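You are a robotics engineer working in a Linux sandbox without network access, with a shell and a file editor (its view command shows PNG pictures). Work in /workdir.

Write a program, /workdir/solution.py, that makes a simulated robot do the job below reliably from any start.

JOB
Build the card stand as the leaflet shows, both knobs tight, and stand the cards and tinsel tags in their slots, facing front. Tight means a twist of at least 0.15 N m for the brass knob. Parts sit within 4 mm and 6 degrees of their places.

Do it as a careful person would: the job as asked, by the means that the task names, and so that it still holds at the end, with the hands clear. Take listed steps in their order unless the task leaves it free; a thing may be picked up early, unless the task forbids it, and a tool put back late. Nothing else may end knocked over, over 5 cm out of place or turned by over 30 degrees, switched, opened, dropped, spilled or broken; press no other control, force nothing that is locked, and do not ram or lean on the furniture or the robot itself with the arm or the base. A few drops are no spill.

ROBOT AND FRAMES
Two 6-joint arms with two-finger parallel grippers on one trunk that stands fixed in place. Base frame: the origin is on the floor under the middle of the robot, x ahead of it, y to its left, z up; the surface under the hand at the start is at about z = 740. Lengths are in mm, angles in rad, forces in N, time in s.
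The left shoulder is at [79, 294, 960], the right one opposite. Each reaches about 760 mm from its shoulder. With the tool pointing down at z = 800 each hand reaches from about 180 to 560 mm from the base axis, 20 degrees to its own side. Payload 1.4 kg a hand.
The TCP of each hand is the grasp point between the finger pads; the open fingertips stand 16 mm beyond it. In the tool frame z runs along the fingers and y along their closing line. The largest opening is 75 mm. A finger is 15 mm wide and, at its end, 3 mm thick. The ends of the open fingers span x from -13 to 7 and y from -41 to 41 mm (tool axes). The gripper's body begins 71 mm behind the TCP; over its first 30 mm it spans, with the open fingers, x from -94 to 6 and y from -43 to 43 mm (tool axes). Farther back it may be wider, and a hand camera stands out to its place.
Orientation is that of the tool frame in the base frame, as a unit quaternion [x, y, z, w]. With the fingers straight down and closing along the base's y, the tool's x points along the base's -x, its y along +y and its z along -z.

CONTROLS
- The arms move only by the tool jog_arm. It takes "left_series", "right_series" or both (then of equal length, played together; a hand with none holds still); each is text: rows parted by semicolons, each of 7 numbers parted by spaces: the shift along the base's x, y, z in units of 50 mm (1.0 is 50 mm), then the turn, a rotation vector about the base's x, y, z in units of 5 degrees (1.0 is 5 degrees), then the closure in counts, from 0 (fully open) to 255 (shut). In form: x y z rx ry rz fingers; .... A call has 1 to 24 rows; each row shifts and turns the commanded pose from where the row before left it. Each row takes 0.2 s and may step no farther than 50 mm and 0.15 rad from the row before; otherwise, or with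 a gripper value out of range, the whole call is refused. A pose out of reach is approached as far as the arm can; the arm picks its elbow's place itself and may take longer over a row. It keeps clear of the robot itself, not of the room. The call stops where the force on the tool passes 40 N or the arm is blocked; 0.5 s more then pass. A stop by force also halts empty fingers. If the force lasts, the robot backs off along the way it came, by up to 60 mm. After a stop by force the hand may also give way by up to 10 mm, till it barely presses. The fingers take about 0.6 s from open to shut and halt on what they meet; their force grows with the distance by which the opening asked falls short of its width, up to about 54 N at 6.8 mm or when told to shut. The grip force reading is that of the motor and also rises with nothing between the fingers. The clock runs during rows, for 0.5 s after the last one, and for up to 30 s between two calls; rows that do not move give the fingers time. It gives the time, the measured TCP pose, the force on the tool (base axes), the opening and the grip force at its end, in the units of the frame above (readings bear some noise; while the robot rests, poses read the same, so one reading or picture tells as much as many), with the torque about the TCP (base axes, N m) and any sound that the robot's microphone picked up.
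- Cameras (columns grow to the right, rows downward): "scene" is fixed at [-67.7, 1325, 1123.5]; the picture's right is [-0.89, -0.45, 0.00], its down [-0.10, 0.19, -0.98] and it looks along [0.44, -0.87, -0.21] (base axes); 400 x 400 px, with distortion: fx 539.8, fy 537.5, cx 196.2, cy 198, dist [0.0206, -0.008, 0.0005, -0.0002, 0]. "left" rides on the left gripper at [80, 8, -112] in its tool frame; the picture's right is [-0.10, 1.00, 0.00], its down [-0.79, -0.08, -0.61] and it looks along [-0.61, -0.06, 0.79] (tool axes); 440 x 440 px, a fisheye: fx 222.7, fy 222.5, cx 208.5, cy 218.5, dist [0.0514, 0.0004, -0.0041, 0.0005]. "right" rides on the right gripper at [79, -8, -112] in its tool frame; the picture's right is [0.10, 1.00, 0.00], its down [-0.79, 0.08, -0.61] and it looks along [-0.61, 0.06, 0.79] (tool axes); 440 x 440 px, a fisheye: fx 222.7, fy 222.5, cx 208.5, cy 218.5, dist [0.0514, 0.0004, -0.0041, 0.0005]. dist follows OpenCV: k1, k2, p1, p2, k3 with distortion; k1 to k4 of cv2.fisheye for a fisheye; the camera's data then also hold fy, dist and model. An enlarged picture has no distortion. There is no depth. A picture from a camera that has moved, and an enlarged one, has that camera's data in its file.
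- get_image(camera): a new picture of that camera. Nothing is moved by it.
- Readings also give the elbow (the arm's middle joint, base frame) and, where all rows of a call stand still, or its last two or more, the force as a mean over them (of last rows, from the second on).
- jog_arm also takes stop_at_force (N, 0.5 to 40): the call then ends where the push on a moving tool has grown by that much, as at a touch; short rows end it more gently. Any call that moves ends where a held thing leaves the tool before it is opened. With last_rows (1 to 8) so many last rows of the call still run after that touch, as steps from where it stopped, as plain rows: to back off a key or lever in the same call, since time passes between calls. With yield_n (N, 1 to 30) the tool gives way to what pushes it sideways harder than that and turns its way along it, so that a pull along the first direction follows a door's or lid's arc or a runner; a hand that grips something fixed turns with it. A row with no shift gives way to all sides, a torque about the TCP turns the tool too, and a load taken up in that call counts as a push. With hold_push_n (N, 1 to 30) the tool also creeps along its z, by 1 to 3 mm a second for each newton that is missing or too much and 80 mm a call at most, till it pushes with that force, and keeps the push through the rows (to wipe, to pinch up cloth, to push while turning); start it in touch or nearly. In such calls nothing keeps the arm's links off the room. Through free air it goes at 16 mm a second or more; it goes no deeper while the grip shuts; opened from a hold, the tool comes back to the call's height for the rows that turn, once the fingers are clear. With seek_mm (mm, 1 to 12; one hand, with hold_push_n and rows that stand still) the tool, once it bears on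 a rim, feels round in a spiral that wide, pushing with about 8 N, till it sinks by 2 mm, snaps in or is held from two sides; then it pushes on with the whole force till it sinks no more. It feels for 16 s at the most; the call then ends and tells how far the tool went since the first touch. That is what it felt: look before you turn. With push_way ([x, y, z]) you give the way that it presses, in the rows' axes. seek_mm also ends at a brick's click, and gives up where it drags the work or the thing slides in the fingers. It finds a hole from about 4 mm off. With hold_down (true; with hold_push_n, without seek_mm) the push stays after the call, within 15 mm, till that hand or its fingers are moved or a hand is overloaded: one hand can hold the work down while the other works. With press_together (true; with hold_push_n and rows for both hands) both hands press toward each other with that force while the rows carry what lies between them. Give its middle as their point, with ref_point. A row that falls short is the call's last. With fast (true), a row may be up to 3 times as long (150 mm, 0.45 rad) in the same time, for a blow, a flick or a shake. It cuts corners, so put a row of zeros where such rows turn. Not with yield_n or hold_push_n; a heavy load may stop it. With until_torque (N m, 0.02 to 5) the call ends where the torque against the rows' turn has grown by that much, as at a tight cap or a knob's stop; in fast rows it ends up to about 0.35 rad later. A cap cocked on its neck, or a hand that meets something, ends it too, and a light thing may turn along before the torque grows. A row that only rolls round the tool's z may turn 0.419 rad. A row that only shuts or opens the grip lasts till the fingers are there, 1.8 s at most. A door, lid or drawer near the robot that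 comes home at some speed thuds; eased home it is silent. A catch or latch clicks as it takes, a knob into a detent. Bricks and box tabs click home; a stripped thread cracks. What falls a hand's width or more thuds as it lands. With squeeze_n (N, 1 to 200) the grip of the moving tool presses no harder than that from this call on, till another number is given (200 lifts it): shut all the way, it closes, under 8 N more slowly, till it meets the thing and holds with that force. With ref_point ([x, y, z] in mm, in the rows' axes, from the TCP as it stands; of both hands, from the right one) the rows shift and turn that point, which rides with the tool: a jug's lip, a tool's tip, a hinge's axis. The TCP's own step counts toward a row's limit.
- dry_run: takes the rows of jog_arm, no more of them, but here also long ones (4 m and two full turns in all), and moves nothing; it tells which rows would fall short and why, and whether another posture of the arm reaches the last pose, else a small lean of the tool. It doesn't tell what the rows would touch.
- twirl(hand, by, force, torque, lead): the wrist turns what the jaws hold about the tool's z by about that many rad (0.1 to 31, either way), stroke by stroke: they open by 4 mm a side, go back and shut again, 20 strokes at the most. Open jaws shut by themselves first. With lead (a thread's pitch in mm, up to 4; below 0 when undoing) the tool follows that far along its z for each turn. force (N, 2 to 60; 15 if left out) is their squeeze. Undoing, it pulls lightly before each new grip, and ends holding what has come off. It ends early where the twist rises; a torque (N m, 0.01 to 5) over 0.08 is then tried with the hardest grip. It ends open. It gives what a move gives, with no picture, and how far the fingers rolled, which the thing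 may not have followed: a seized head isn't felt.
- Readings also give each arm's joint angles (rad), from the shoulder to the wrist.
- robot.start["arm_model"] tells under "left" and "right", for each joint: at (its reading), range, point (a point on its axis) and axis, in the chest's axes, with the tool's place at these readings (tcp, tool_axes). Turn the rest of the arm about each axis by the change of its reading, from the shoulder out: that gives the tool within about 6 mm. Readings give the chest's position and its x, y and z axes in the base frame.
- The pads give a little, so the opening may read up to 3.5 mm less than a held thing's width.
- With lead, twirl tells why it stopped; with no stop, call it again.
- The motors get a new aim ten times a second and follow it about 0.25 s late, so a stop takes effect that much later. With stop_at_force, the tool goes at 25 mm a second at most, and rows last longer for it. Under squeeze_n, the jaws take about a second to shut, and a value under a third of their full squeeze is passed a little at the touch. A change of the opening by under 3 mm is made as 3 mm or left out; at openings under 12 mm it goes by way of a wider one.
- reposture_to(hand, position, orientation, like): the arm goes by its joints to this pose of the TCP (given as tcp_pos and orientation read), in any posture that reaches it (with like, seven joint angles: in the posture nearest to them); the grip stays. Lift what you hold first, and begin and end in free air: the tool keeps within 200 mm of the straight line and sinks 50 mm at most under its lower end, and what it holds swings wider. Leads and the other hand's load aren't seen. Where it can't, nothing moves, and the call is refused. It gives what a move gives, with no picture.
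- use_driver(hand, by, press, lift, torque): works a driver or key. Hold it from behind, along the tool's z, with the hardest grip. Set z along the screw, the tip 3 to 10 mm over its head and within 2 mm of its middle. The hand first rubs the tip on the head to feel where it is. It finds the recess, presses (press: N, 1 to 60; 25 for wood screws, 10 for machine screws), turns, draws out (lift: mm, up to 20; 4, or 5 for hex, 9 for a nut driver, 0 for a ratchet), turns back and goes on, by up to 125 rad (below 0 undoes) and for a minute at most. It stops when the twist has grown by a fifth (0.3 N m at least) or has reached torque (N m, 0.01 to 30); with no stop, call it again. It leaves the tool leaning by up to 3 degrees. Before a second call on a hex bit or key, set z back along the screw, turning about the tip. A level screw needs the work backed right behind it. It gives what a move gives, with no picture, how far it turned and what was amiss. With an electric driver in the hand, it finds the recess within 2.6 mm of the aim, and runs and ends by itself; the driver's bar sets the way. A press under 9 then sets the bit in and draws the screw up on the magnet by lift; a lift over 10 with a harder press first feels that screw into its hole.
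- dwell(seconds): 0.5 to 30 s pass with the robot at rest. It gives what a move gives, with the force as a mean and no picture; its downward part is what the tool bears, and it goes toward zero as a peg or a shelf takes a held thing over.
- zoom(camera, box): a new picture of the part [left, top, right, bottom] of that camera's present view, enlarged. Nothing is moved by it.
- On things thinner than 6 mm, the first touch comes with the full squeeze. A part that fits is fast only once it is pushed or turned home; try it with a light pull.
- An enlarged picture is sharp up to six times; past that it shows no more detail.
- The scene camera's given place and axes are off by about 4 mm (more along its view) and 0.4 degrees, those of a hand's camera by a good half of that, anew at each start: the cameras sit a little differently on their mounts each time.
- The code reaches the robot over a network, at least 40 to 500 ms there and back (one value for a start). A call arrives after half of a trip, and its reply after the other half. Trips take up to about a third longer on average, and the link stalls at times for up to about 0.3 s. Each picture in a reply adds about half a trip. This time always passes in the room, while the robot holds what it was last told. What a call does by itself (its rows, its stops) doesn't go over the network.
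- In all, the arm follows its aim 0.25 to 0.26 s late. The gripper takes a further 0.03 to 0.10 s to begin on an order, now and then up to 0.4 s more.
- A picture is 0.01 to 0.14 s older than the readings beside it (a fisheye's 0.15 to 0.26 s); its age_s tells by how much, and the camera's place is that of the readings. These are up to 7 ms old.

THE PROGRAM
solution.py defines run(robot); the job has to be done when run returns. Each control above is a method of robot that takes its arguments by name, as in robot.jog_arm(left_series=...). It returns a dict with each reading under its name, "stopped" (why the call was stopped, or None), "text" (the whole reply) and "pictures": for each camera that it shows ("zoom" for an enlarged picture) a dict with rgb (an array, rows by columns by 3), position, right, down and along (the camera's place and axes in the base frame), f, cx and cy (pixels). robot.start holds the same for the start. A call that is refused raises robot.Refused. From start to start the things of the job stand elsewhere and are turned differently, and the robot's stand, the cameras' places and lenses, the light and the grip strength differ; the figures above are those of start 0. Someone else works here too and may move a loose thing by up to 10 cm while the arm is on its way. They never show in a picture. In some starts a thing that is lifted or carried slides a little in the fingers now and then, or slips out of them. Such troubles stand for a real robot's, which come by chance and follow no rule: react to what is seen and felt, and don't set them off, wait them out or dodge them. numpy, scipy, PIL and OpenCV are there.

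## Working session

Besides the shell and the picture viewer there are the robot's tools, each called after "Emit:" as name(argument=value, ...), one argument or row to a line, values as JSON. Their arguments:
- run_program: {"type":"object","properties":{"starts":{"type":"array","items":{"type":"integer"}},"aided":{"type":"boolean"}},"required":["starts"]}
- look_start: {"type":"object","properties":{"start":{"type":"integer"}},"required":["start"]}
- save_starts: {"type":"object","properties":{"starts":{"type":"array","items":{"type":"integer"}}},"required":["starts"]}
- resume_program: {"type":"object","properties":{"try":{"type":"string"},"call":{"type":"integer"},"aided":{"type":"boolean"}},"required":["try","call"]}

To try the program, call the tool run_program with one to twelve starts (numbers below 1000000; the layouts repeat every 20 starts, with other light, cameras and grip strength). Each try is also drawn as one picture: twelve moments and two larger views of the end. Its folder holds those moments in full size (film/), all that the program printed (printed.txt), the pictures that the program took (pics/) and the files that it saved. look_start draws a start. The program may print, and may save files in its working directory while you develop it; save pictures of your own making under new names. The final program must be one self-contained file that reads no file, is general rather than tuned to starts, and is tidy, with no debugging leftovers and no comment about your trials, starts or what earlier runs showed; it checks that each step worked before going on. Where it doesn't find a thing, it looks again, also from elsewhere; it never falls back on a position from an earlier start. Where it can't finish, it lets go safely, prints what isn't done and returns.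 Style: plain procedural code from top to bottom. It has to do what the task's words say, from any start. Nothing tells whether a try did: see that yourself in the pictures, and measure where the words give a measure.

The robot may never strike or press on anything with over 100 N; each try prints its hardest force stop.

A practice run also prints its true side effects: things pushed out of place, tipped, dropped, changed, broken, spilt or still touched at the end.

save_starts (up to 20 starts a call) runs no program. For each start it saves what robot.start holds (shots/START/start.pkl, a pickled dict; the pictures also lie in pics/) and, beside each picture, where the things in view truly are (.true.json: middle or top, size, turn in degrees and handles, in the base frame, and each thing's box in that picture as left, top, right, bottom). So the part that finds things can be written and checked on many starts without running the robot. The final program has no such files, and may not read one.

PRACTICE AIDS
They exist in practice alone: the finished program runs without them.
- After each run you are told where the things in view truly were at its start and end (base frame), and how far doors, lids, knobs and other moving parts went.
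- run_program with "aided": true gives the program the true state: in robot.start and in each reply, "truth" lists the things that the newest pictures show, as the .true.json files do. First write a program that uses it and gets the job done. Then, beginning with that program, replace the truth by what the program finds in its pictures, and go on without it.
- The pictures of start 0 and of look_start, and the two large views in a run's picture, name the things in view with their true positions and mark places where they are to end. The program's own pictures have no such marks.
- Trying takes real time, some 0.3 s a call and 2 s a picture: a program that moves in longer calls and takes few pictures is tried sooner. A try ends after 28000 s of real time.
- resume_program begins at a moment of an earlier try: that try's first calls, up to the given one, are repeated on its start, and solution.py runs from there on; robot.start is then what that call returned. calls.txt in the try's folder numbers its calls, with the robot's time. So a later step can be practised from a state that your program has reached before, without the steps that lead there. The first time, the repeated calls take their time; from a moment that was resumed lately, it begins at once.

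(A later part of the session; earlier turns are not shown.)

```bash
cd /workdir/dev; cat p5_motion.py p6_look.py
```

```text
# ---------------------------------------------------------------- keeping clear

LEVERS = np.array([600, 600, 450, 280, 230, 130])      # about how far the hand goes for a rad of each joint


class Trouble(Exception):
    """A step did not work."""


def other(hand):
    return HANDS[hand == "left"]


def blocks_of(scene):
    """Six planes and eight corners for each block of these (model, pose)."""
    return np.concatenate([np.concatenate([m["blocks"][:, :6] @ inv(T), m["blocks"][:, 6:] @ T.T], 1) for m, T in scene])


def gap(a, b):
    """At least so far apart are two sets of blocks; below zero they overlap."""
    def outside(a, b):
        corners = b[:, 6:].transpose(1, 0, 2).reshape(-1, 4)
        return (a[:, :6].reshape(-1, 4) @ corners.T).reshape(len(a), 6, 8, len(b)).min(2).max(1)
    return np.maximum(outside(a, b), outside(b, a).T).min()


def placed(name):
    return MODELS[now.things[name].kind], pose_of(name)


def fixtures(skip=()):
    """The blocks of all that the hands do not hold."""
    names = [n for n, thing in now.things.items() if thing.kind and thing.parent not in HANDS and n not in skip]
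    return blocks_of([placed(n) for n in names] + now.furniture)


def arm_blocks(hand):
    arm = now.arms[hand]
    return blocks_of(arm_links(hand, joints_now(hand), arm.opening) + ([placed(arm.held)] if arm.held else []))


def clearance(hand, q, opening, room, rival=None, load=None):
    """The gap between an arm, with a load (model, pose in the tool), and the room or the other arm."""
    links = arm_links(hand, q, opening)
    carried = [(load[0], links[0][1] @ load[1])] if load else []
    body = blocks_of(carried + links)
    least = gap(body[:-1], room)
    if rival is not None:
        least = min(least, gap(body, rival) - 15)
    if load:
        least = min(least, gap(body[:len(load[0]["blocks"])], body[-3:]))
    return least


def load_of(hand):
    held = now.arms[hand].held
    return (MODELS[now.things[held].kind], now.things[held].pose) if held else None


def find_path(hand, goal, margins=(28, 16, 7)):
    """Joint positions that lead to the goal well clear of everything, or None."""
    start, room, rival, load = joints_now(hand), fixtures(), arm_blocks(other(hand)), load_of(hand)
    opening = now.arms[hand].opening
    ends = [(q, clearance(hand, q, opening, room, rival, load)) for q in (start, goal)]
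    if ends[1][1] < 0:
        return None

    def free(q, margin):
        need = min([margin] + [g - 2 + 0.005 * margin * np.linalg.norm((q - end) * LEVERS) for end, g in ends])
        return clearance(hand, q, opening, room, rival, load) > need

    def way_is_free(a, b, margin):
        count = int(np.linalg.norm((b - a) * LEVERS) / 14) + 2
        return all(free(a + (b - a) * k / count, margin) for k in sorted(range(1, count), key=lambda k: -(k & -k)))

    if way_is_free(start, goal, margins[0]):
        return [start, goal]
    tools = [arm_links(hand, q, opening)[0][1] for q in (start, goal)]
    for margin in margins:
        drawn = [joints_for(hand, shift(-x, 0, z) @ T @ shift(0, 0, -back))[0] for T in tools
                 for x, z, back in ((0, 35, 0), (15, 70, 0), (0, 120, 0), (40, 170, 0), (0, 0, 45), (0, 40, 80), (60, 60, 0))]
        for k in range(1600 // margin):
            between = start + (goal - start) * now.rng.choice([0, 1, now.rng.random()])
            lifted = shift(*now.rng.normal((-20, 0, 90), 45)) @ arm_links(hand, between, opening)[0][1]
            drawn.append(joints_for(hand, lifted)[0] if k % 2 else
                         between + (park_joints(hand) - between) * now.rng.uniform(0, 0.7) + now.rng.normal(size=6) * 60 / LEVERS)
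        drawn = np.clip(drawn, JOINT_LOW + 0.08, JOINT_HIGH - 0.08)
        nodes, checked = np.array([start, goal] + [q for q in drawn if q[2] > 0.5 and free(q, margin)]), set()
        lengths = np.linalg.norm((nodes[:, None] - nodes) * LEVERS, axis=2)
        lengths = lengths + 50 + 0.002 * lengths ** 2 * (np.minimum.outer(*[np.arange(len(nodes))] * 2) < 2)
        for _ in range(200):
            total, before = dijkstra(lengths, indices=1, return_predecessors=True)
            if total[0] > 1e5:
                break
            route = [0]
            while route[-1] != 1:
                route.append(before[route[-1]])
            for i, j in zip(route, route[1:]):
                if (i, j) not in checked and not way_is_free(nodes[i], nodes[j], margin):
                    lengths[i, j] = lengths[j, i] = 1e6
                    break
                checked.add((i, j))
            else:
                return nodes[route]
    return None


# ---------------------------------------------------------------- moving

DEAD_BAND = np.array([5, 10, 10, 7, 6, 6]) / 1000       # friction holds each joint within this of its aim
STIFFNESS = np.array([80, 80, 80, 5, 5, 5]) * 1000.0    # N mm a rad
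BIG_JOINTS = np.array([1, 1, 1, 0, 0, 0])
UP = np.array([0, 0, 1.0])


def send(aims, **options):
    """Plays rows that lead to these aims ({hand: poses as they are read}). Tells why it was stopped."""
    for first in range(0, max(map(len, aims.values())), 24):
        series, before = {}, {hand: read_joints(hand) for hand in HANDS}
        for hand, poses in aims.items():
            arm, rows = now.arms[hand], []
            for T in poses[first:first + 24]:
                step = [*(T[:3, 3] - arm.aim[:3, 3]) / 50, *rotvec(T[:3, :3] @ arm.aim[:3, :3].T) / (5 * DEG)]
                rows.append(" ".join("%.5f" % v for v in step) + " %d" % round(255 * (1 - arm.opening / 75)))
                arm.aim = T
            series[hand + "_series"] = ";".join(rows)
        now.reply = now.robot.jog_arm(**series, **options)
        for hand in aims:
            arm_moved(hand, np.abs(read_joints(hand) - before[hand]).sum())
            lag = pose_step(inv(read_pose(hand)) @ now.arms[hand].aim)
            if now.reply["stopped"] or np.linalg.norm(lag[:3]) > 45 or np.linalg.norm(lag[3:]) > 15 * DEG:
                for each in aims:
                    now.arms[each].aim = read_pose(each)
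                return now.reply["stopped"] or "the %s arm fell short" % hand
    return None


def readings_for(hand, q):
    """The joint readings at which the arm truly stands at these joint angles."""
    goal, guess = arm_links(hand, q, 0)[0][1], q - now.arms[hand].error[:6]
    T, slope = arm_truth(hand, guess)
    weight = np.array([1, 1, 1, 200, 200, 200])
    J = slope[:, :6] * weight[:, None]
    return guess + np.linalg.solve(J.T @ J + 200 * np.eye(6), J.T @ (pose_step(inv(T) @ goal) * weight))


def aims_along(hand, path, pace=1.0):
    """Aims for rows along a path of joint angles, easing in and out."""
    sag = now.arms[hand].sag
    path = [arm_joints(hand, now.arms[hand].aim)[0]] + [readings_for(hand, q) - sag for q in path]
    fine = np.vstack([np.linspace(a, b, 2 + int(np.abs(b - a).max() / 0.05))[1:] for a, b in zip(path, path[1:])])
    fine = np.vstack([path[0], fine])
    poses = [arm_pose(hand, q) for q in fine]
    steps = np.array([pose_step(inv(a) @ b) for a, b in zip(poses, poses[1:])])
    rows = np.max([np.linalg.norm(steps[:, :3], axis=1) / 44, np.linalg.norm(steps[:, 3:], axis=1) / 0.135,
                   np.abs(np.diff(fine, axis=0)).max(1) / 0.2], axis=0)
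    clock = np.concatenate([[0], np.cumsum(rows + 1e-6)]) / pace
    speeds = np.concatenate([[0.5], np.ones(max(0, int(clock[-1]))), [0.5, 0.2]])
    times = np.cumsum(speeds) / speeds.sum() * clock[-1]
    return [arm_pose(hand, [np.interp(t, clock, column) for column in fine.T]) for t in times]


def follow(hand, path, pace=1.0):
    play(hand, aims_along(hand, path, pace))


def straight(hand, goal, start=None):
    """Joint angles along the straight way of the tool to a pose."""
    start = pose_of(hand) if start is None else start
    step = pose_step(inv(start) @ goal)
    count = 1 + int(max(np.linalg.norm(step[:3]) / 15, np.linalg.norm(step[3:]) / 0.1))
    return [joints_for(hand, start @ step_pose(step * k / count))[0] for k in range(1, count + 1)]


def park_joints(hand):
    return joints_for(hand, tool_pose((270, 440 * SIDE[hand], 1010), 15 * SIDE[hand], 20, 15 * SIDE[hand]))[0]


def travel(hand, goal):
    """Takes the arm to these joint angles, after moving the other arm aside if that is in the way."""
    path = find_path(hand, goal, (28, 16))
    if path is None:
        aside = find_path(other(hand), park_joints(other(hand)))
        if aside is not None and np.abs(aside[0] - aside[-1]).max() > 0.1:
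            follow(other(hand), aside[1:])
        path = find_path(hand, goal)
    if path is None:
        raise Trouble("no free way for the %s arm" % hand)
    follow(hand, path[1:])


def set_opening(hand, opening, **options):
    now.arms[hand].opening = float(np.clip(opening, 0, 75))
    send({hand: [now.arms[hand].aim]}, **options)


def give(hand, q, point, way, push=(0, 0, 0), twist=0.0):
    """The step of the joints' aims, mostly the soft wrist's, that shifts a point which rides on the tool
    this way, and also pushes there (N) and twists about the upright (N mm)."""
    _, points, axes = arm_chain(hand, q)
    J = np.cross(axes, point - points).T
    return (J.T @ (np.linalg.solve(J / STIFFNESS @ J.T, way) + push) + axes[:, 2] * twist) / STIFFNESS


def aim_at(hand, q, extra=0.0):
    return arm_pose(hand, readings_for(hand, q) - now.arms[hand].sag + extra)


def play(hand, aims, **options):
    stopped = send({hand: aims}, **options)
    if stopped:
        raise Trouble(stopped)


def miss(hand, goal, point):
    """The step from a pose that rides on the tool to where it is with the tool at its goal."""
    return pose_step(inv(pose_of(hand) @ point) @ goal @ point)


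def settle(hand, goal, point, way, within, tries=3, lead_in=()):
    """Brings a pose that rides on the tool to rest where it is with the tool at its goal, ready to go on this way.
    The big joints arrive going that way, which takes up their friction; the wrist is shaken free of its own."""
    arm, q = now.arms[hand], joints_for(hand, goal)[0]
    going = np.where(joints_for(hand, shift(*way) @ goal)[0] - q > -3e-4, 1, -1) * BIG_JOINTS
    arm.sag, arm.going = arm.sag - DEAD_BAND * (going - arm.going), going
    for attempt in range(tries):
        behind = -DEAD_BAND * going
        far = np.linalg.norm(miss(hand, goal, point)[:3]) > 10
        aims = aims_along(hand, list(lead_in) + [q + 3 * behind], 0.5)[:-1] if far else [aim_at(hand, q, 3 * behind)]
        for back, shake in zip((3, 2.2, 1.6, 1.1, 0.7, 0.4, 0.2, 0, 0), (25, -22, 19, -16, 13, -10, 8, -6, 0)):
            aims.append(aim_at(hand, q, back * behind + shake * (1 - BIG_JOINTS) / 1000))
        play(hand, aims)
        lead_in, off = (), miss(hand, goal, point)
        gain = 0.95 if np.linalg.norm(off[:3]) > 2.5 else 0.5
        arm.sag = np.clip(arm.sag + gain * np.clip(joints_now(hand) - q, -0.06, 0.06), -0.15, 0.15)
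        say("     settle", pretty(off), arm.sag * 1000)
        if np.all(np.abs(off[:3]) < within) and np.linalg.norm(off[3:]) < 0.8 * DEG * max(1, within[0] / 2):
            return True
    return False


def creep(hand, path, extras):
    """Goes on slowly from where the arm has settled, taking up the friction of each big joint that turns back."""
    arm, aims, turned_at = now.arms[hand], [], path[0]
    for q, extra in zip(path, extras):
        going = np.where((q - turned_at) * arm.going < -0.002, -arm.going, arm.going)
        turned_at = np.where((q - turned_at) * going > 0, q, turned_at)
        arm.sag, arm.going = arm.sag - DEAD_BAND * (going - arm.going), going
        aims.append(aim_at(hand, q, extra))
    play(hand, aims)


# ---------------------------------------------------------------- looking

def take_picture(camera, points=None, border=12):
    """A picture from a camera, enlarged so that it just shows these points of the room."""
    lens, gain = now.lenses[camera], now.gains[camera]
    size = lens["image"].shape[0]
    if points is not None:
        uv = np.clip(project(lens, apply(inv(pose_of(camera + " camera")), points)), 0, size)
        side = int(max(np.ptp(uv, axis=0).max() + 2 * border, 80))
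        if side < 270:
            left, top = (int(v) for v in np.clip((uv.min(0) + uv.max(0) - side) / 2, 0, size - side))
            return prepare(now.robot.zoom(camera=camera, box=[left, top, left + side, top + side])["pictures"]["zoom"], gain)
    return prepare(now.robot.get_image(camera=camera)["pictures"][camera], gain)


def balance(camera, pic):
    """Sets the camera's gains by the colour of the table. Gives the picture anew."""
    eye = pose_of(camera + " camera")
    points = apply(inv(eye), now.rng.uniform((200, -500, TABLE_Z), (700, 600, TABLE_Z), (1500, 3)))
    uv = project(pic, points)
    bare = in_picture(pic, uv) & (cast(view_from(eye)[1], unit(points), eye[2, :3])[0] > np.linalg.norm(points, axis=1) - 1)
    now.gains[camera] = now.gains[camera] * WOOD / np.median(sample(pic, uv[None])[0][bare], axis=0)
    return prepare(pic, now.gains[camera])


def corners_of(*names):
    return np.vstack([blocks_of([placed(name)])[:, 6:, :3].reshape(-1, 3) for name in names])


def view_from(camera_pose):
    """The names of the things, the scene in a camera's axes, and where up is."""
    names, scene = world_scene()
    return names, [(model, inv(camera_pose) @ T) for model, T in scene], camera_pose[2, :3]


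def fit_thing(camera, pic, name, whole=False, extra=0.0):
    """Fits a thing (whole: with all that rides on it) to a picture, without taking the result in."""
    names, scene, up = view_from(pose_of(camera + " camera"))
    group = [names.index(n) for n in (riders(name) if whole else [name])]
    _, slope, cov = relation(name, camera + " camera")
    step, information, matched, weight = fit_model([pic], scene, group, up, cov + extra)
    index = group[0]
    scene[index] = scene[index][0], scene[index][1] @ step_pose(step)
    expected, seen = seen_colours(pic, scene, index, up)
    colour = colour_match(seen, expected).mean() if len(seen) > 8 else 0.5
    return SimpleNamespace(slope=slope, cov=cov + extra, step=step, information=information, matched=matched,
                           weight=weight, colour=colour, whole=len(group) > 1,
                           good=matched > 0.45 and weight > 2 and colour > 0.2)


def take_in(fit):
    """Corrects the filter by a fit, allowing for the errors of the models."""
    floor = spread(1.0, 0.4) if fit.whole else spread(0.15, 0.08)
    prior, raw = fit.cov + spread(0.02, 0.01), fit.information + spread(1e-4, 1e-2)
    measured = fit.step + np.linalg.solve(raw, np.linalg.solve(prior, fit.step))
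    correct(fit.slope, measured, np.linalg.solve(2 * np.eye(6) + raw @ floor, raw))


def measure(camera, pic, name, whole=False):
    """Corrects what is known of a thing from a picture. Gives the fit."""
    fit = fit_thing(camera, pic, name, whole)
    if fit.matched < 0.66 and fit.weight > 5:
        extra = 2 * play_of(name)
        moved = fit_thing(camera, pic, name, whole, extra)
        if moved.good and moved.matched > fit.matched + 0.12:
            loosen(name, extra)
            fit = moved
    if fit.good:
        take_in(fit)
    return fit


def choose_view(hand, names, points, distances=(230, 300)):
    """Joint angles at which the hand's camera tells most about these things near these points."""
    room, rival, start = fixtures(), arm_blocks(other(hand)), joints_now(hand)
    middle, mount, lens = points.mean(0), now.things[hand + " camera"].pose, now.lenses[hand]
    candidates = [(0.0, start)] if clearance(hand, start, now.arms[hand].opening, room, rival) > 20 else []
    for _ in range(400):
        azimuth, elevation = now.rng.uniform(-115, 115), now.rng.uniform(15, 70)
        pose = shift(*middle) @ turn_z(azimuth) @ turn_y(elevation) @ shift(-now.rng.uniform(*distances), 0, 0)
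        pose = pose @ turn_y(90) @ turn_z(90) @ turn_x(-now.rng.uniform(15, 28)) @ turn_y(now.rng.uniform(-20, 20))
        q, margin = joints_for(hand, pose @ inv(mount))
        if margin > 0.1 and len(candidates) < 16 and clearance(hand, q, now.arms[hand].opening, room, rival) > 30:
            candidates.append((0.6 + np.linalg.norm((q - start) * LEVERS) / 1000, q))
    all_names, scene = world_scene()
    own = len(all_names) + 1 + 4 * HANDS.index(hand)
    best = None
    for cost, q in candidates:
        scene[own:own + 4] = arm_links(hand, q, now.arms[hand].opening)
        camera = scene[own][1] @ mount
        view = [(model, inv(camera) @ T) for model, T in scene]
        zoom = np.clip(440 / (np.ptp(project(lens, apply(inv(camera), points)), axis=0).max() + 24), 1, 4)
        for name in names:
            found = edge_points(lens, view, [all_names.index(name)], camera[2, :3])
            if found:
                near = np.linalg.norm(apply(pose_of(name), found["local"]) - middle, axis=1) < np.ptp(points, axis=0).max() * 0.7
                J = found["J"][near] * zoom * np.sqrt(found["share"][near, None])
                cost -= 0.5 * np.linalg.slogdet(np.eye(6) + J.T @ J @ spread(1, 0.5))[1]
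        if best is None or cost < best[0]:
            best = cost, q
    return None if best is None else best[1]


def go_and_view(hand, names, points):
    view = choose_view(hand, names, points)
    if view is not None and np.abs(view - joints_now(hand)).max() > 0.01:
        travel(hand, view)


# ---------------------------------------------------------------- finding things

def ways_to_lie(kind):
    """The poses in which a thing may rest over the table's origin."""
    if kind in ("base", "rack", "post tray"):
        return [np.eye(4)]
    rests = []
    for turn in (0, 90, -90, 180) if kind in BEAMS else (0, 90) if kind == "knob" else (90, -90):
        corners = apply(turn_y(turn), MODELS[kind]["blocks"][:, 6:, :3].reshape(-1, 3))
        middle = (corners.min(0) + corners.max(0)) / 2
        rests.append(shift(-middle[0], -middle[1], -corners[:, 2].min()) @ turn_y(turn))
    return rests


def search(camera, pic, name, middle, reach, headings=np.arange(0, 360, 3), raised=0.0):
    """Looks for a thing anywhere within reach of a point; raised is how far over the table it may lie."""
    thing, eye = now.things[name], pose_of(camera + " camera")
    before = thing.parent, thing.pose, now.cov.copy()
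    group = [(MODELS[now.things[n].kind], inv(pose_of(name)) @ pose_of(n)) for n in riders(name)]
    seen_from = eye[:3, 3] - (*middle, TABLE_Z) if np.ptp(headings) < 90 else np.array([0, 0, 3000.0])
    rests, beam, guesses = [shift(0, 0, raised / 2) @ rest for rest in ways_to_lie(thing.kind)], thing.kind in BEAMS, []
    for rest in rests[:1] if beam else rests:
        pattern = template([(model, rest @ T) for model, T in group], seen_from)
        for score, T in search_plane(pic, eye, pattern, middle, reach, headings[headings < 180] if beam else headings, 6):
            guesses += [(score, T, each) for each in (rests if beam else [rest])]
    guesses.sort(key=lambda guess: -guess[0])
    best = None
    for score, T, rest in guesses[:12]:
        if score < (0.9 if best else 0.6) * guesses[0][0]:
            break
        turn, doubt = adjoint(inv(rest)), spread((15, 15, 0.3 + raised / 2), (0.05 + raised / 6, 0.05 + raised / 6, 3))
        put(name, None, T @ rest, turn @ doubt @ turn.T)
        fit = fit_thing(camera, pic, name, whole=True)
        merit = fit.weight * (fit.matched - 0.5) * fit.colour
        if fit.good and (best is None or merit > best[0]):
            best = merit, fit, thing.pose, now.cov.copy()
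    if best is None:
        thing.parent, thing.pose, now.cov = before
        return None
    _, fit, thing.pose, now.cov = best
    now.cov[thing.at, thing.at] *= 3
    take_in(fit)
    return fit


def lay_out():
    """Enters all things, still out of sight, with the places that they have in their holders."""
    for k, kind in enumerate(["base", "rack", "post tray", "red rail", "green rail", "blue rail", "bar"]):
        add_thing(kind, kind, None, shift(3000 + 500 * k, 0, 0), spread(1, 1))
    in_slot = spread((0.6, 0.7, 0.3), (0.2, 2.0, 0.5))
    for k in range(2):
        add_thing("side %d" % k, "side", "rack", shift(80 * k, 0, 6), in_slot)
        add_thing("post %d" % k, "post", "post tray", shift(44 * k - 22, 99, 13) @ turn_x(90), spread((1, 0.5, 2), (0.3, 0.5, 1)))
        add_thing("knob %d" % k, "knob", "post tray", shift(44 * k - 22, -136, 6), spread((1, 1, 0.5), (1, 1, 0.1)))
    for k in range(7):
        add_thing("tag %d" % k, "green tag" if k in (0, 3, 5) else "white tag", "rack", shift(43 * k - 17.5, 123, 6) @ turn_y(-1), in_slot)
    for kind, x, y in (("navy card", 175, 0), ("yellow card", 230, 0), ("winter card", 292, 43)):
        add_thing(kind, kind, "rack", shift(x, y, 6), in_slot)


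def survey():
    """Finds the base, the holders and the loose beams, from further places as long as one is missing."""
    tilts = np.arange(-30, 31, 3)
    wanted = {"base": ((500, 30), 180, tilts, 0), "rack": ((310, -340), 170, tilts, 0), "post tray": ((300, 80), 190, tilts, 0)}
    wanted.update({name: ((450, 300), 380, np.arange(0, 180, 3), 18) for name in BEAMS})
    views = [("left", (335, 130, 995), -15, 18, ["base"]), ("left", (380, 420, 995), 10, 15, BEAMS),
             ("right", (300, -330, 995), 0, 20, ["rack"]), ("right", (335, -130, 995), 20, 18, ["base", "post tray"]),
             ("left", (300, 180, 985), -30, 8, wanted), ("right", (400, -200, 985), 10, 25, wanted),
             ("left", (450, 330, 985), 20, 25, wanted), ("right", (260, -300, 975), -10, 8, wanted),
             ("left", (420, 100, 985), -20, 25, wanted), ("left", (300, 480, 975), 30, 10, wanted)]
    found, balanced = [], []
    for k, (hand, place, yaw, pitch, names) in enumerate(views):
        if k > 3 and len(found) == len(wanted):
            break
        travel(hand, joints_for(hand, tool_pose(place, yaw, pitch, yaw))[0])
        pic = take_picture(hand)
        if hand not in balanced:
            pic = balance(hand, pic)
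            balanced.append(hand)
        for name in found:
            if name not in BEAMS:
                measure(hand, pic, name, whole=True)
        found += [name for name in names if name not in found and search(hand, pic, name, *wanted[name])]
    if len(found) < len(wanted):
        raise Trouble("cannot find the " + ", ".join(name for name in wanted if name not in found))
    now.furniture += [(LEAFLET, shift(*pose_of("base")[:3, 3])), (TUB, pose_of("rack"))]
```

```bash
cd /workdir/dev; cat p7_grips.py p8_job.py p9_run.py
```

```text
# ---------------------------------------------------------------- choosing grips

HANDOVER_COST = 7.0


def pad_places(kind):
    """Where the middle of the pads may lie on a part, (y, z), and what speaks against it."""
    half, top = MODELS[kind]["high"][1:]
    if kind == "post":
        return [(y, z, 0.9 * y + abs(z - 110) / 40) for y in (0, 3, 5, 7, 9) for z in (80, 110, 150)]
    if kind == "knob":
        return [(0, 12, 0), (0, 16, 2)]
    if kind == "side":
        return [(-8, 56, 0), (-40, 94, 1), (-46, 60, 1.5), (-46, 25, 2), (40, 18, 2), (0, 18, 2)]
    if kind in BEAMS:
        return [(y, top - 12, abs(y) / 25) for y in range(-90, 91, 30)]
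    if "tag" in kind:
        places = [(0, 87, 0), (0, 91, 1.5), (13, 86, 0.3), (14, 90, 1.8), (27, 78, 1.2), (27, 14, 2)]
    else:
        places = [(y, top - down, y / 35 + cost) for y in (0, half / 2, half - 14) for down, cost in ((14, 0), (8, 1.5))]
        places += [(half - 14, top * part, 2) for part in (0.7, 0.45, 0.15)]
    return places + [(-y, z, cost) for y, z, cost in places if y]


def twins(kind):
    """The turns that leave a part as it is."""
    return [turn_z(a) for a in range(0, 360, 180 if kind in BEAMS else {"post": 90, "knob": 20}.get(kind, 360))]


def make_grip(kind, pose, width, cost=0.0, number=-1):
    """A grip: the tool's pose in the part, the width held, a cost, and how far back the fingers stand clear."""
    back = 36.0
    while gap(blocks_of([(hand_model(0), pose @ shift(0, 0, -back))]), MODELS[kind]["blocks"]) < 14:
        back += 6
    return SimpleNamespace(pose=pose, width=width, cost=cost, number=number, back=shift(0, 0, -back))


@lru_cache(maxsize=None)
def grips_of(kind):
    """The grips by a part's faces."""
    model, grips = MODELS[kind], []
    for y, z, cost in pad_places(kind):
        faces = [(shift(0, y, z), 2 * model["high"][0])]
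        if kind in BEAMS:
            faces.append((shift(0, y, model["high"][2] / 2) @ turn_y(90), model["high"][2]))
        for (middle, width), angle, flip in product(faces, range(-180, 180, 15), (90, -90)):
            pose = middle @ turn_x(angle) @ turn_z(flip) @ turn_y(180) @ inv(PAD)
            hand = blocks_of([(hand_model(round(width + 4)), pose)])
            if gap(hand[:4], model["blocks"]) > 12 and gap(hand[4:], model["blocks"]) > 1:
                grips.append(make_grip(kind, pose, width, cost, len(grips)))
    return grips


def options(kind, pose, rise, grips, leans=(0,), hands=HANDS):
    """The ways in which an arm can reach a part at a pose, lift it and back off from it; cheapest first."""
    found = []
    for grip, twin, hand in product(grips, twins(kind), hands):
        tool = pose @ twin @ grip.pose
        if tool[2, 2] > 0.2:
            continue
        pad = (tool @ PAD)[:3, 3]
        for lean in leans:
            # A hand that cannot stand square to a far card leans back about the card's top edge.
            T = shift(*pad) @ frame(rot_of(-lean * DEG * pose[:3, 1])) @ shift(*-pad) @ tool
            margin = 1.0
            for each in (T, T @ grip.back, shift(0, 0, rise) @ T):
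                margin = min(margin, joints_for(hand, each)[1]) if margin > 0.05 else margin
            if margin > 0.05:
                cost = grip.cost + 14 * max(0, 0.25 - margin) + 0.35 * abs(lean) + 1.5 * (1 + tool[2, 2])
                found.append(SimpleNamespace(cost=cost, hand=hand, grip=grip, twin=twin, tool=T, rise=rise, lean=lean, full=None))
                if margin > 0.12:
                    break
    return sorted(found, key=lambda option: option.cost)


def full_cost(option, room, slack):
    """An option's cost with its nearness to other things; slack is how much wider than the part the jaws stand."""
    if option.full is None:
        least, opening = 10.0, option.grip.width + slack
        for T in (option.tool, option.tool @ shift(0, 0, -20), option.tool @ option.grip.back, shift(0, 0, option.rise) @ option.tool):
            if least > 1:
                least = min(least, clearance(option.hand, joints_for(option.hand, T)[0], opening, room))
        option.full = option.cost + 0.45 * (10 - least) if least > 1 else np.inf
    return option.full


def cheapest(choices, room, slack, count):
    found = []
    for option in choices:
        if len(found) >= count:
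            break
        if full_cost(option, room, slack) < np.inf:
            found.append(option)
    return sorted(found, key=lambda option: option.full)


def hands_apart(held, other_grip):
    """The gap between a hand that holds a part and one that comes to take it."""
    holder = blocks_of([(hand_model(round(held.width + 16)), held.pose)])
    return min(gap(holder, blocks_of([(hand_model(round(other_grip.width + 20)), other_grip.pose @ back)]))
               for back in (np.eye(4), other_grip.back))


def tightness(apart):
    return 0.2 * max(0, 20 - apart)


def twinned(grip, twin):
    return SimpleNamespace(**dict(vars(grip), pose=twin @ grip.pose))


def choose_pick(name, places):
    """The best way to pick a part up, with a view to placing it in one of these ways."""
    thing = now.things[name]
    flat = thing.kind.endswith(("card", "tag")) and pose_of(name)[2, 2] > 0.9
    picks = options(thing.kind, pose_of(name), 40, grips_of(thing.kind), (0, 3, 6, 10, 14, 18, 23, 28, 34) if flat else (0,))
    room, best, by_grip = fixtures([name]), (np.inf, None), {}
    for place in places:
        by_grip.setdefault((place.hand, place.grip.number), []).append(place)
    pairs = [(pick, place) for pick in picks for place in by_grip.get((pick.hand, pick.grip.number), [])]
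    for pick, place in sorted(pairs, key=lambda pair: pair[0].cost + pair[1].cost):
        if pick.cost + place.cost >= best[0]:
            break
        if full_cost(place, room, 12) < np.inf:
            best = min(best, (full_cost(pick, room, 20) + place.full, pick), key=lambda b: b[0])
    if picks and places and best[0] > picks[0].cost + places[0].cost + HANDOVER_COST:
        firsts, seconds = cheapest(picks, room, 20, 50), cheapest(places, room, 12, 50)
        for pick, place in sorted(product(firsts, seconds), key=lambda pair: pair[0].full + pair[1].full):
            cost = pick.full + place.full + HANDOVER_COST
            if cost >= best[0]:
                break
            if pick.hand == place.hand:
                best = min(best, (cost + 2 * HANDOVER_COST, pick), key=lambda b: b[0])
                continue
            for grip in (twinned(place.grip, twin) for twin in twins(thing.kind)[:4]):
                apart = hands_apart(pick.grip, grip)
                if apart > 10 and cost + tightness(apart) < best[0] and meeting_place(pick.hand, pick.grip, grip, thing.kind):
                    best = cost + tightness(apart), pick
    if best[0] == np.inf:
        raise Trouble("no grip on the " + name)
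    return best[1]


def present_grip(hand):
    """The grip in which a hand holds its part."""
    thing = now.things[now.arms[hand].held]
    return make_grip(thing.kind, inv(thing.pose), now.arms[hand].width)


def meeting_place(hand, held, grip, kind):
    """Joint angles at which this hand can pass a part from one grip to the other hand's, with their cost."""
    taker, room, load = other(hand), fixtures(), (MODELS[kind], inv(held.pose))
    between = inv(held.pose) @ grip.pose
    starts = joints_now(hand), joints_now(taker)

    def rate(T):
        (own, own_margin), (q, margin) = joints_for(hand, T), joints_for(taker, T @ between)
        margin = min(margin, own_margin)
        if margin > 0.15:
            margin = min(margin, joints_for(taker, T @ between @ grip.back)[1], joints_for(hand, T @ held.back)[1])
        way = np.linalg.norm((own - starts[0]) * LEVERS) + np.linalg.norm((q - starts[1]) * LEVERS)
        return way / 500 + 10 * max(0, 0.45 - margin) + np.linalg.norm(T[:3, 3] - (420, -40, 980)) / 150, margin, T, own, q

    found = []
    for _ in range(500):
        toward, pitch = -SIDE[hand] * now.rng.uniform(-20, 110), now.rng.uniform(0, 110)
        found.append(rate(tool_pose(now.rng.uniform((300, -220, 900), (520, 120, 1100)), toward + now.rng.uniform(-120, 120), pitch, toward)))
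    for size in (1.0, 0.5):
        found.sort(key=lambda f: f[0])
        found += [rate(f[2] @ step_pose(now.rng.normal(size=6) * np.repeat((50, 0.3), 3) * size)) for f in found[:25] * 6]
    for cost, margin, T, own, q in sorted((f for f in found if f[1] > 0.15), key=lambda f: f[0])[:120:2]:
        mine, its = arm_links(hand, own, held.width), arm_links(taker, q, grip.width + 20)
        behind = joints_for(taker, T @ between @ grip.back)[0]
        if (min(gap(blocks_of(mine[1:]), blocks_of(its)), gap(blocks_of(mine), blocks_of(its[1:]))) > 15
                and min(clearance(hand, own, held.width, room, None, load), *(clearance(taker, j, 50, room) for j in (q, behind))) > 25):
            return cost, own
    return None


def choose_handover(hand, places):
    """A grip for the other hand and where to meet it: one that can place the part, else one that leads to such."""
    name, held = now.arms[hand].held, present_grip(hand)
    kind, room = now.things[name].kind, fixtures()
    direct = cheapest([p for p in places if p.hand != hand], room, 12, 60)
    wanted = [(p.full, twinned(p.grip, twin)) for p in direct for twin in twins(kind)[:4]]
    own = cheapest([p for p in places if p.hand == hand], room, 12, 12)
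    for grip in now.rng.permutation(grips_of(kind))[:150] if own else []:
        costs = [p.full for p in own if any(hands_apart(twinned(grip, twin), p.grip) > 14 for twin in twins(kind)[:2])]
        if costs:
            wanted.append((min(costs) + grip.cost + HANDOVER_COST, grip))
    best, tried = None, 0
    for cost, grip in sorted(wanted, key=lambda w: w[0]):
        if best and (cost > best[0] or tried > 6):
            break
        apart = hands_apart(held, grip)
        meeting = meeting_place(hand, held, grip, kind) if apart > 7 else None
        if meeting:
            tried += 1
            cost += 0.3 * meeting[0] + tightness(apart)
            if best is None or cost < best[0]:
                best = cost, grip, meeting[1]
    return best


# ---------------------------------------------------------------- the places in the stand

SIDE_FOOT, POST_FOOT, SLOT_DEPTH = 8.0, 16.0, 12.0


def make_step(name, supports, depth):
    """A part, the poses of its seat on what carries it, and how deep it goes in."""
    return SimpleNamespace(name=name, supports=supports, depth=depth)


def leaflet_steps():
    steps = [make_step("side %d" % k, [("base", shift(-18.3, y, SIDE_FOOT) @ turn_z(90))], 22 - SIDE_FOOT)
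             for k, y in enumerate((118, -118))]
    for name, y, top in (("red rail", 40, 40), ("green rail", 0, 78), ("blue rail", -40, 116)):
        steps.append(make_step(name, [("side %d" % k, shift(0, y, top - 14) @ turn_z(-90)) for k in range(2)], 14))
    steps += [make_step("post %d" % k, [("base", shift(65, y, POST_FOOT))], 56 - POST_FOOT) for k, y in enumerate((148, -148))]
    steps.append(make_step("bar", [("post %d" % k, shift(0, 0, 170)) for k in range(2)], 28))
    steps += [make_step("knob %d" % k, [("post %d" % k, shift(0, 0, 197))], 2) for k in range(2)]
    steps.append(make_step("winter card", [("bar", shift(0, 0, 20 - SLOT_DEPTH))], SLOT_DEPTH))
    tags = {kind: [name for name, thing in now.things.items() if thing.kind == kind] for kind in ("green tag", "white tag")}
    rows = [("blue rail", ["navy card", "yellow card"], (75, -75)), ("green rail", tags["green tag"], (79, 0, -79)),
            ("red rail", tags["white tag"], (118.5, 39.5, -39.5, -118.5))]
    for rail, names, places in rows:
        steps += [make_step(name, [(rail, shift(0, y, 26 - SLOT_DEPTH))], SLOT_DEPTH) for name, y in zip(names, places)]
    return steps


def seat_of(step):
    """Where a part belongs. A beam lies along the line between its two supports."""
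    poses = [pose_of(name) @ T for name, T in step.supports]
    if len(poses) == 1:
        return poses[0]
    along = unit((poses[0] - poses[1])[:3, 3] * (1, 1, 0))
    return frame(np.array([np.cross(along, (0, 0, 1)), along, (0, 0, 1)]).T, (poses[0] + poses[1])[:3, 3] / 2)


def relabel(name, turn):
    """Turns a part's axes by a turn that leaves the part as it is."""
    thing, slope = now.things[name], adjoint(inv(turn))
    thing.pose = thing.pose @ turn
    now.cov[thing.at] = slope @ now.cov[thing.at]
    now.cov[:, thing.at] = now.cov[:, thing.at] @ slope.T


def off_seat(step):
    return pose_step(inv(seat_of(step)) @ pose_of(step.name))


# ---------------------------------------------------------------- handling one part

def look(camera, names, points):
    """Measures these things in one picture. Gives their fits."""
    pic = take_picture(camera, points)
    return [measure(camera, pic, name) for name in names]


def close_on(hand, name, grip, lean=np.eye(4)):
    """Brings the open hand, which stands off from a part, to its grip and shuts it."""
    arm = now.arms[hand]
    goal = pose_of(name) @ grip.pose @ lean
    settle(hand, goal, PAD, goal[:3, 2], (2, 2, 2), 3, straight(hand, goal, goal @ grip.back))
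    if np.linalg.norm(miss(hand, goal, PAD)[:3]) > 5:
        raise Trouble("the hand does not get to the " + name)
    off = pose_step(inv(pose_of(name) @ grip.pose @ lean) @ pose_of(hand)) * (1, 0, 1, 0, 1, 0)
    set_opening(hand, 0)
    if not grip.width - 4.5 < now.reply[hand + "_width"] < grip.width + 4:
        raise Trouble("the fingers did not shut on the " + name)
    held = grip.pose @ step_pose(off)
    turn = adjoint(held @ PAD)
    doubt = np.diag(np.linalg.solve(turn, np.linalg.solve(turn, relation(name, hand)[2]).T)) * (2, 0, 2, 0, 2, 0)
    put(name, hand, inv(held), turn @ (spread((1.5, 0.4, 1.5), (0.7, 1.5, 0.7)) + np.diag(doubt)) @ turn.T)
    arm.held, arm.width, arm.opening = name, grip.width, 0.0


def pick_up(name, places):
    if now.things[name].parent is None:
        viewer = HANDS[int(pose_of(name)[1, 3] < 0)]
        go_and_view(viewer, [name], corners_of(name))
        loosen(name, play_of(name))
        look(viewer, ["base", name], corners_of(name))
    pick = choose_pick(name, places)
    hand, thing = pick.hand, now.things[name]
    relabel(name, pick.twin)
    lean = inv(pose_of(name) @ pick.grip.pose) @ pick.tool
    now.arms[hand].opening = pick.grip.width + 20 + 0.3 * pick.lean
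    travel(hand, joints_for(hand, pick.tool @ pick.grip.back)[0])
    pic = take_picture(hand, corners_of(name), 30)
    if thing.parent:
        measure(hand, pic, thing.parent, whole=True)
    if not measure(hand, pic, name).good:
        raise Trouble("the %s is not where it was" % name)
    close_on(hand, name, pick.grip, lean)
    follow(hand, straight(hand, shift(0, 0, pick.rise) @ pose_of(hand)), 0.35)
    return hand


def let_go(hand, parent):
    """Opens the fingers a little and draws the hand back."""
    arm, back = now.arms[hand], present_grip(hand).back
    attach(arm.held, parent)
    arm.held = None
    send({hand: aims_along(hand, [joints_now(hand)])[-1:]})
    set_opening(hand, arm.width + 12)
    follow(hand, straight(hand, pose_of(hand) @ back), 0.4)


def hand_over(hand, grip, meeting):
    taker, name = other(hand), now.arms[hand].held
    travel(hand, meeting)
    now.arms[taker].opening = grip.width + 20
    travel(taker, joints_for(taker, pose_of(name) @ grip.pose @ grip.back)[0])
    fits = [look(camera, [name], corners_of(name))[0] for camera in (hand, taker)]
    if not any(fit.good for fit in fits):
        raise Trouble("the %s is not in the hand" % name)
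    back = present_grip(hand).back
    close_on(taker, name, grip)
    now.arms[hand].held = None
    set_opening(hand, now.arms[hand].width + 16)
    follow(hand, straight(hand, pose_of(hand) @ back), 0.4)
    return taker


def glide(hand, step, pivot, poses, sweep, push=(0, 0, 0), twist=0.0, period=6):
    """Leads a pose that rides on the held part through these poses over its seat, pushing (N), while the wrist
    sweeps it to and fro (mm across and along) and twists it (N mm)."""
    seat, tool, path, extras = seat_of(step), inv(now.things[step.name].pose @ pivot), [], []
    for k, pose in enumerate(poses):
        phase, fade = 2 * np.pi * (k + 1) / period, min(1, (len(poses) - 1 - k) / 3)
        way = np.array([np.sin(phase), np.cos(phase), 0]) * (*sweep, 0) * fade
        path.append(joints_for(hand, seat @ pose @ tool)[0])
        extras.append(give(hand, path[-1], (seat @ pose)[:3, 3], seat[:3, :3] @ way, seat[:3, :3] @ push * min(1, (k + 1) / 4),
                           twist * np.sin(0.6 * phase) * fade))
    creep(hand, path, extras)
    say("     glide ", pretty(pose_step(inv(seat) @ pose_of(step.name) @ pivot)), np.array(end_heights(step)), now.reply[hand + "_contact_force"])


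def ramp(start, end, count):
    """Poses from one (y, z, tilt) to another."""
    return [shift(0, y, z) @ turn_x(tilt) for y, z, tilt in np.linspace(start, end, count + 1)[1:]]


def end_heights(step):
    """How high the two ends of a part's foot stand over its seat."""
    half = min(MODELS[now.things[step.name].kind]["high"][1], 148 if step.name == "bar" else 118)
    return apply(inv(seat_of(step)) @ pose_of(step.name), [(0, -half, 0), (0, half, 0)])[:, 2]


def hover(hand, step, pivot, pose, recheck, within):
    """Brings a pose that rides on the held part to rest at a pose over its seat, by the cameras."""
    def goal():
        point = now.things[step.name].pose @ pivot
        return seat_of(step) @ pose @ inv(point), point

    settle(hand, *goal(), -UP, (4, 4, 3), 2)
    recheck()
    if np.any(np.abs(miss(hand, *goal())[:3]) > within) or np.linalg.norm(miss(hand, *goal())[3:]) > 0.6 * DEG:
        settle(hand, *goal(), -UP, within, 4)


def slot_in(hand, step, recheck):
    """Dips one corner of a flat part into its slot, slides it to the slot's end, and rights the part."""
    half, rim = MODELS[now.things[step.name].kind]["high"][1], step.depth
    end = np.sign(apply(inv(seat_of(step)), arm_chain(hand, joints_now(hand))[1][4])[1])
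    corner, tilt, inset, wall = shift(0, end * half, 0), -end * np.degrees(4 / half), end * (half - 4), end * (half + 1.5)
    hover(hand, step, corner, shift(0, inset, rim + 4) @ turn_x(tilt), recheck, (1.2, 2, 1.5))
    glide(hand, step, corner, ramp((inset, rim + 3, tilt), (inset, rim - 6, tilt), 21), (5, 1))
    if end_heights(step).min() > rim - 2:
        return False
    for push in (1.0, 2.0):
        poses = ramp((inset, rim - 5, tilt), (wall, rim - 4, tilt), 5) + ramp((wall, rim - 4, tilt), (wall, rim - 5, 0), 11)
        glide(hand, step, corner, poses, (2.5, 1), (0, end * push, 0), period=4)
        if end_heights(step).max() < rim - 2:
            glide(hand, step, np.eye(4), ramp((0, rim - 5, 0), (0, -1, 0), 9), (2.5, 2), period=4)
            return True
    return False


def drop_in(hand, step, recheck):
    """Lowers a part straight into its seat, feeling round for it."""
    rim = step.depth
    hover(hand, step, np.eye(4), shift(0, 0, rim + 4), recheck, (0.8, 0.8, 1.5))
    if step.name.endswith("rail"):
        glide(hand, step, np.eye(4), ramp((0, rim + 3, 0), (0, 10, 0), 5) + ramp((0, 10, 0), (0, 2, 0), 19), (4.5, 1.5), twist=90)
        if end_heights(step).max() > 5.5:
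            return False
        glide(hand, step, np.eye(4), ramp((0, 2, 0), (0, -3, 0), 8), (2.5, 2.5), period=4)
        return end_heights(step).max() < 4
    glide(hand, step, np.eye(4), ramp((0, rim + 3, 0), (0, rim - 8, 0), 20), (2.2, 2.2), period=4)
    if end_heights(step).max() > rim - 4:
        return False
    glide(hand, step, np.eye(4), ramp((0, rim - 8, 0), (0, 0, 0), 16), (2, 2), period=4)
    return True


def insert(hand, step):
    name, watcher = step.name, other(hand)
    thing, supports = now.things[name], [n for n, _ in step.supports]
    above = seat_of(step) @ shift(0, 0, step.depth + 22) @ inv(thing.pose)
    travel(hand, joints_for(hand, above)[0])
    low, high = MODELS[thing.kind]["low"], MODELS[thing.kind]["high"]
    points = apply(seat_of(step), list(product((-15, 15), (low[1] - 5, high[1] + 5), (0, step.depth + 25 + min(high[2], 100)))))
    go_and_view(watcher, [name] + supports, points)

    def recheck():
        for camera in (hand, watcher):
            look(camera, supports + [name], points)

    recheck()
    for attempt in range(3):
        if (slot_in if thing.kind.endswith(("side", "card", "tag")) else drop_in)(hand, step, recheck):
            break
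        follow(hand, straight(hand, above), 0.3)
        loosen(name, play_of(name) / 4)
    let_go(hand, supports[0] if len(supports) == 1 else "base")
    loosen(name, play_of(name))
    recheck()
    say("   placed", pretty(off_seat(step)))


def do_step(step):
    name = step.name
    kind = now.things[name].kind
    places = options(kind, seat_of(step), step.depth + 25, grips_of(kind))
    hand = pick_up(name, places)
    for _ in range(3):
        room = fixtures()
        here = cheapest(options(kind, seat_of(step), step.depth + 25, [present_grip(hand)], hands=[hand]), room, 12, 20)
        if here and here[0].full < cheapest(places, room, 12, 10)[0].full + HANDOVER_COST + 3:
            break
        passing = choose_handover(hand, places)
        if passing is None or (here and here[0].full < passing[0] + HANDOVER_COST):
            break
        hand = hand_over(hand, *passing[1:])
    if not here:
        raise Trouble("no way to place the " + name)
    relabel(name, inv(here[0].twin))
    insert(hand, step)


def run(robot):
    begin(robot)
    lay_out()
    survey()
    for step in leaflet_steps():
        do_step(step)
```

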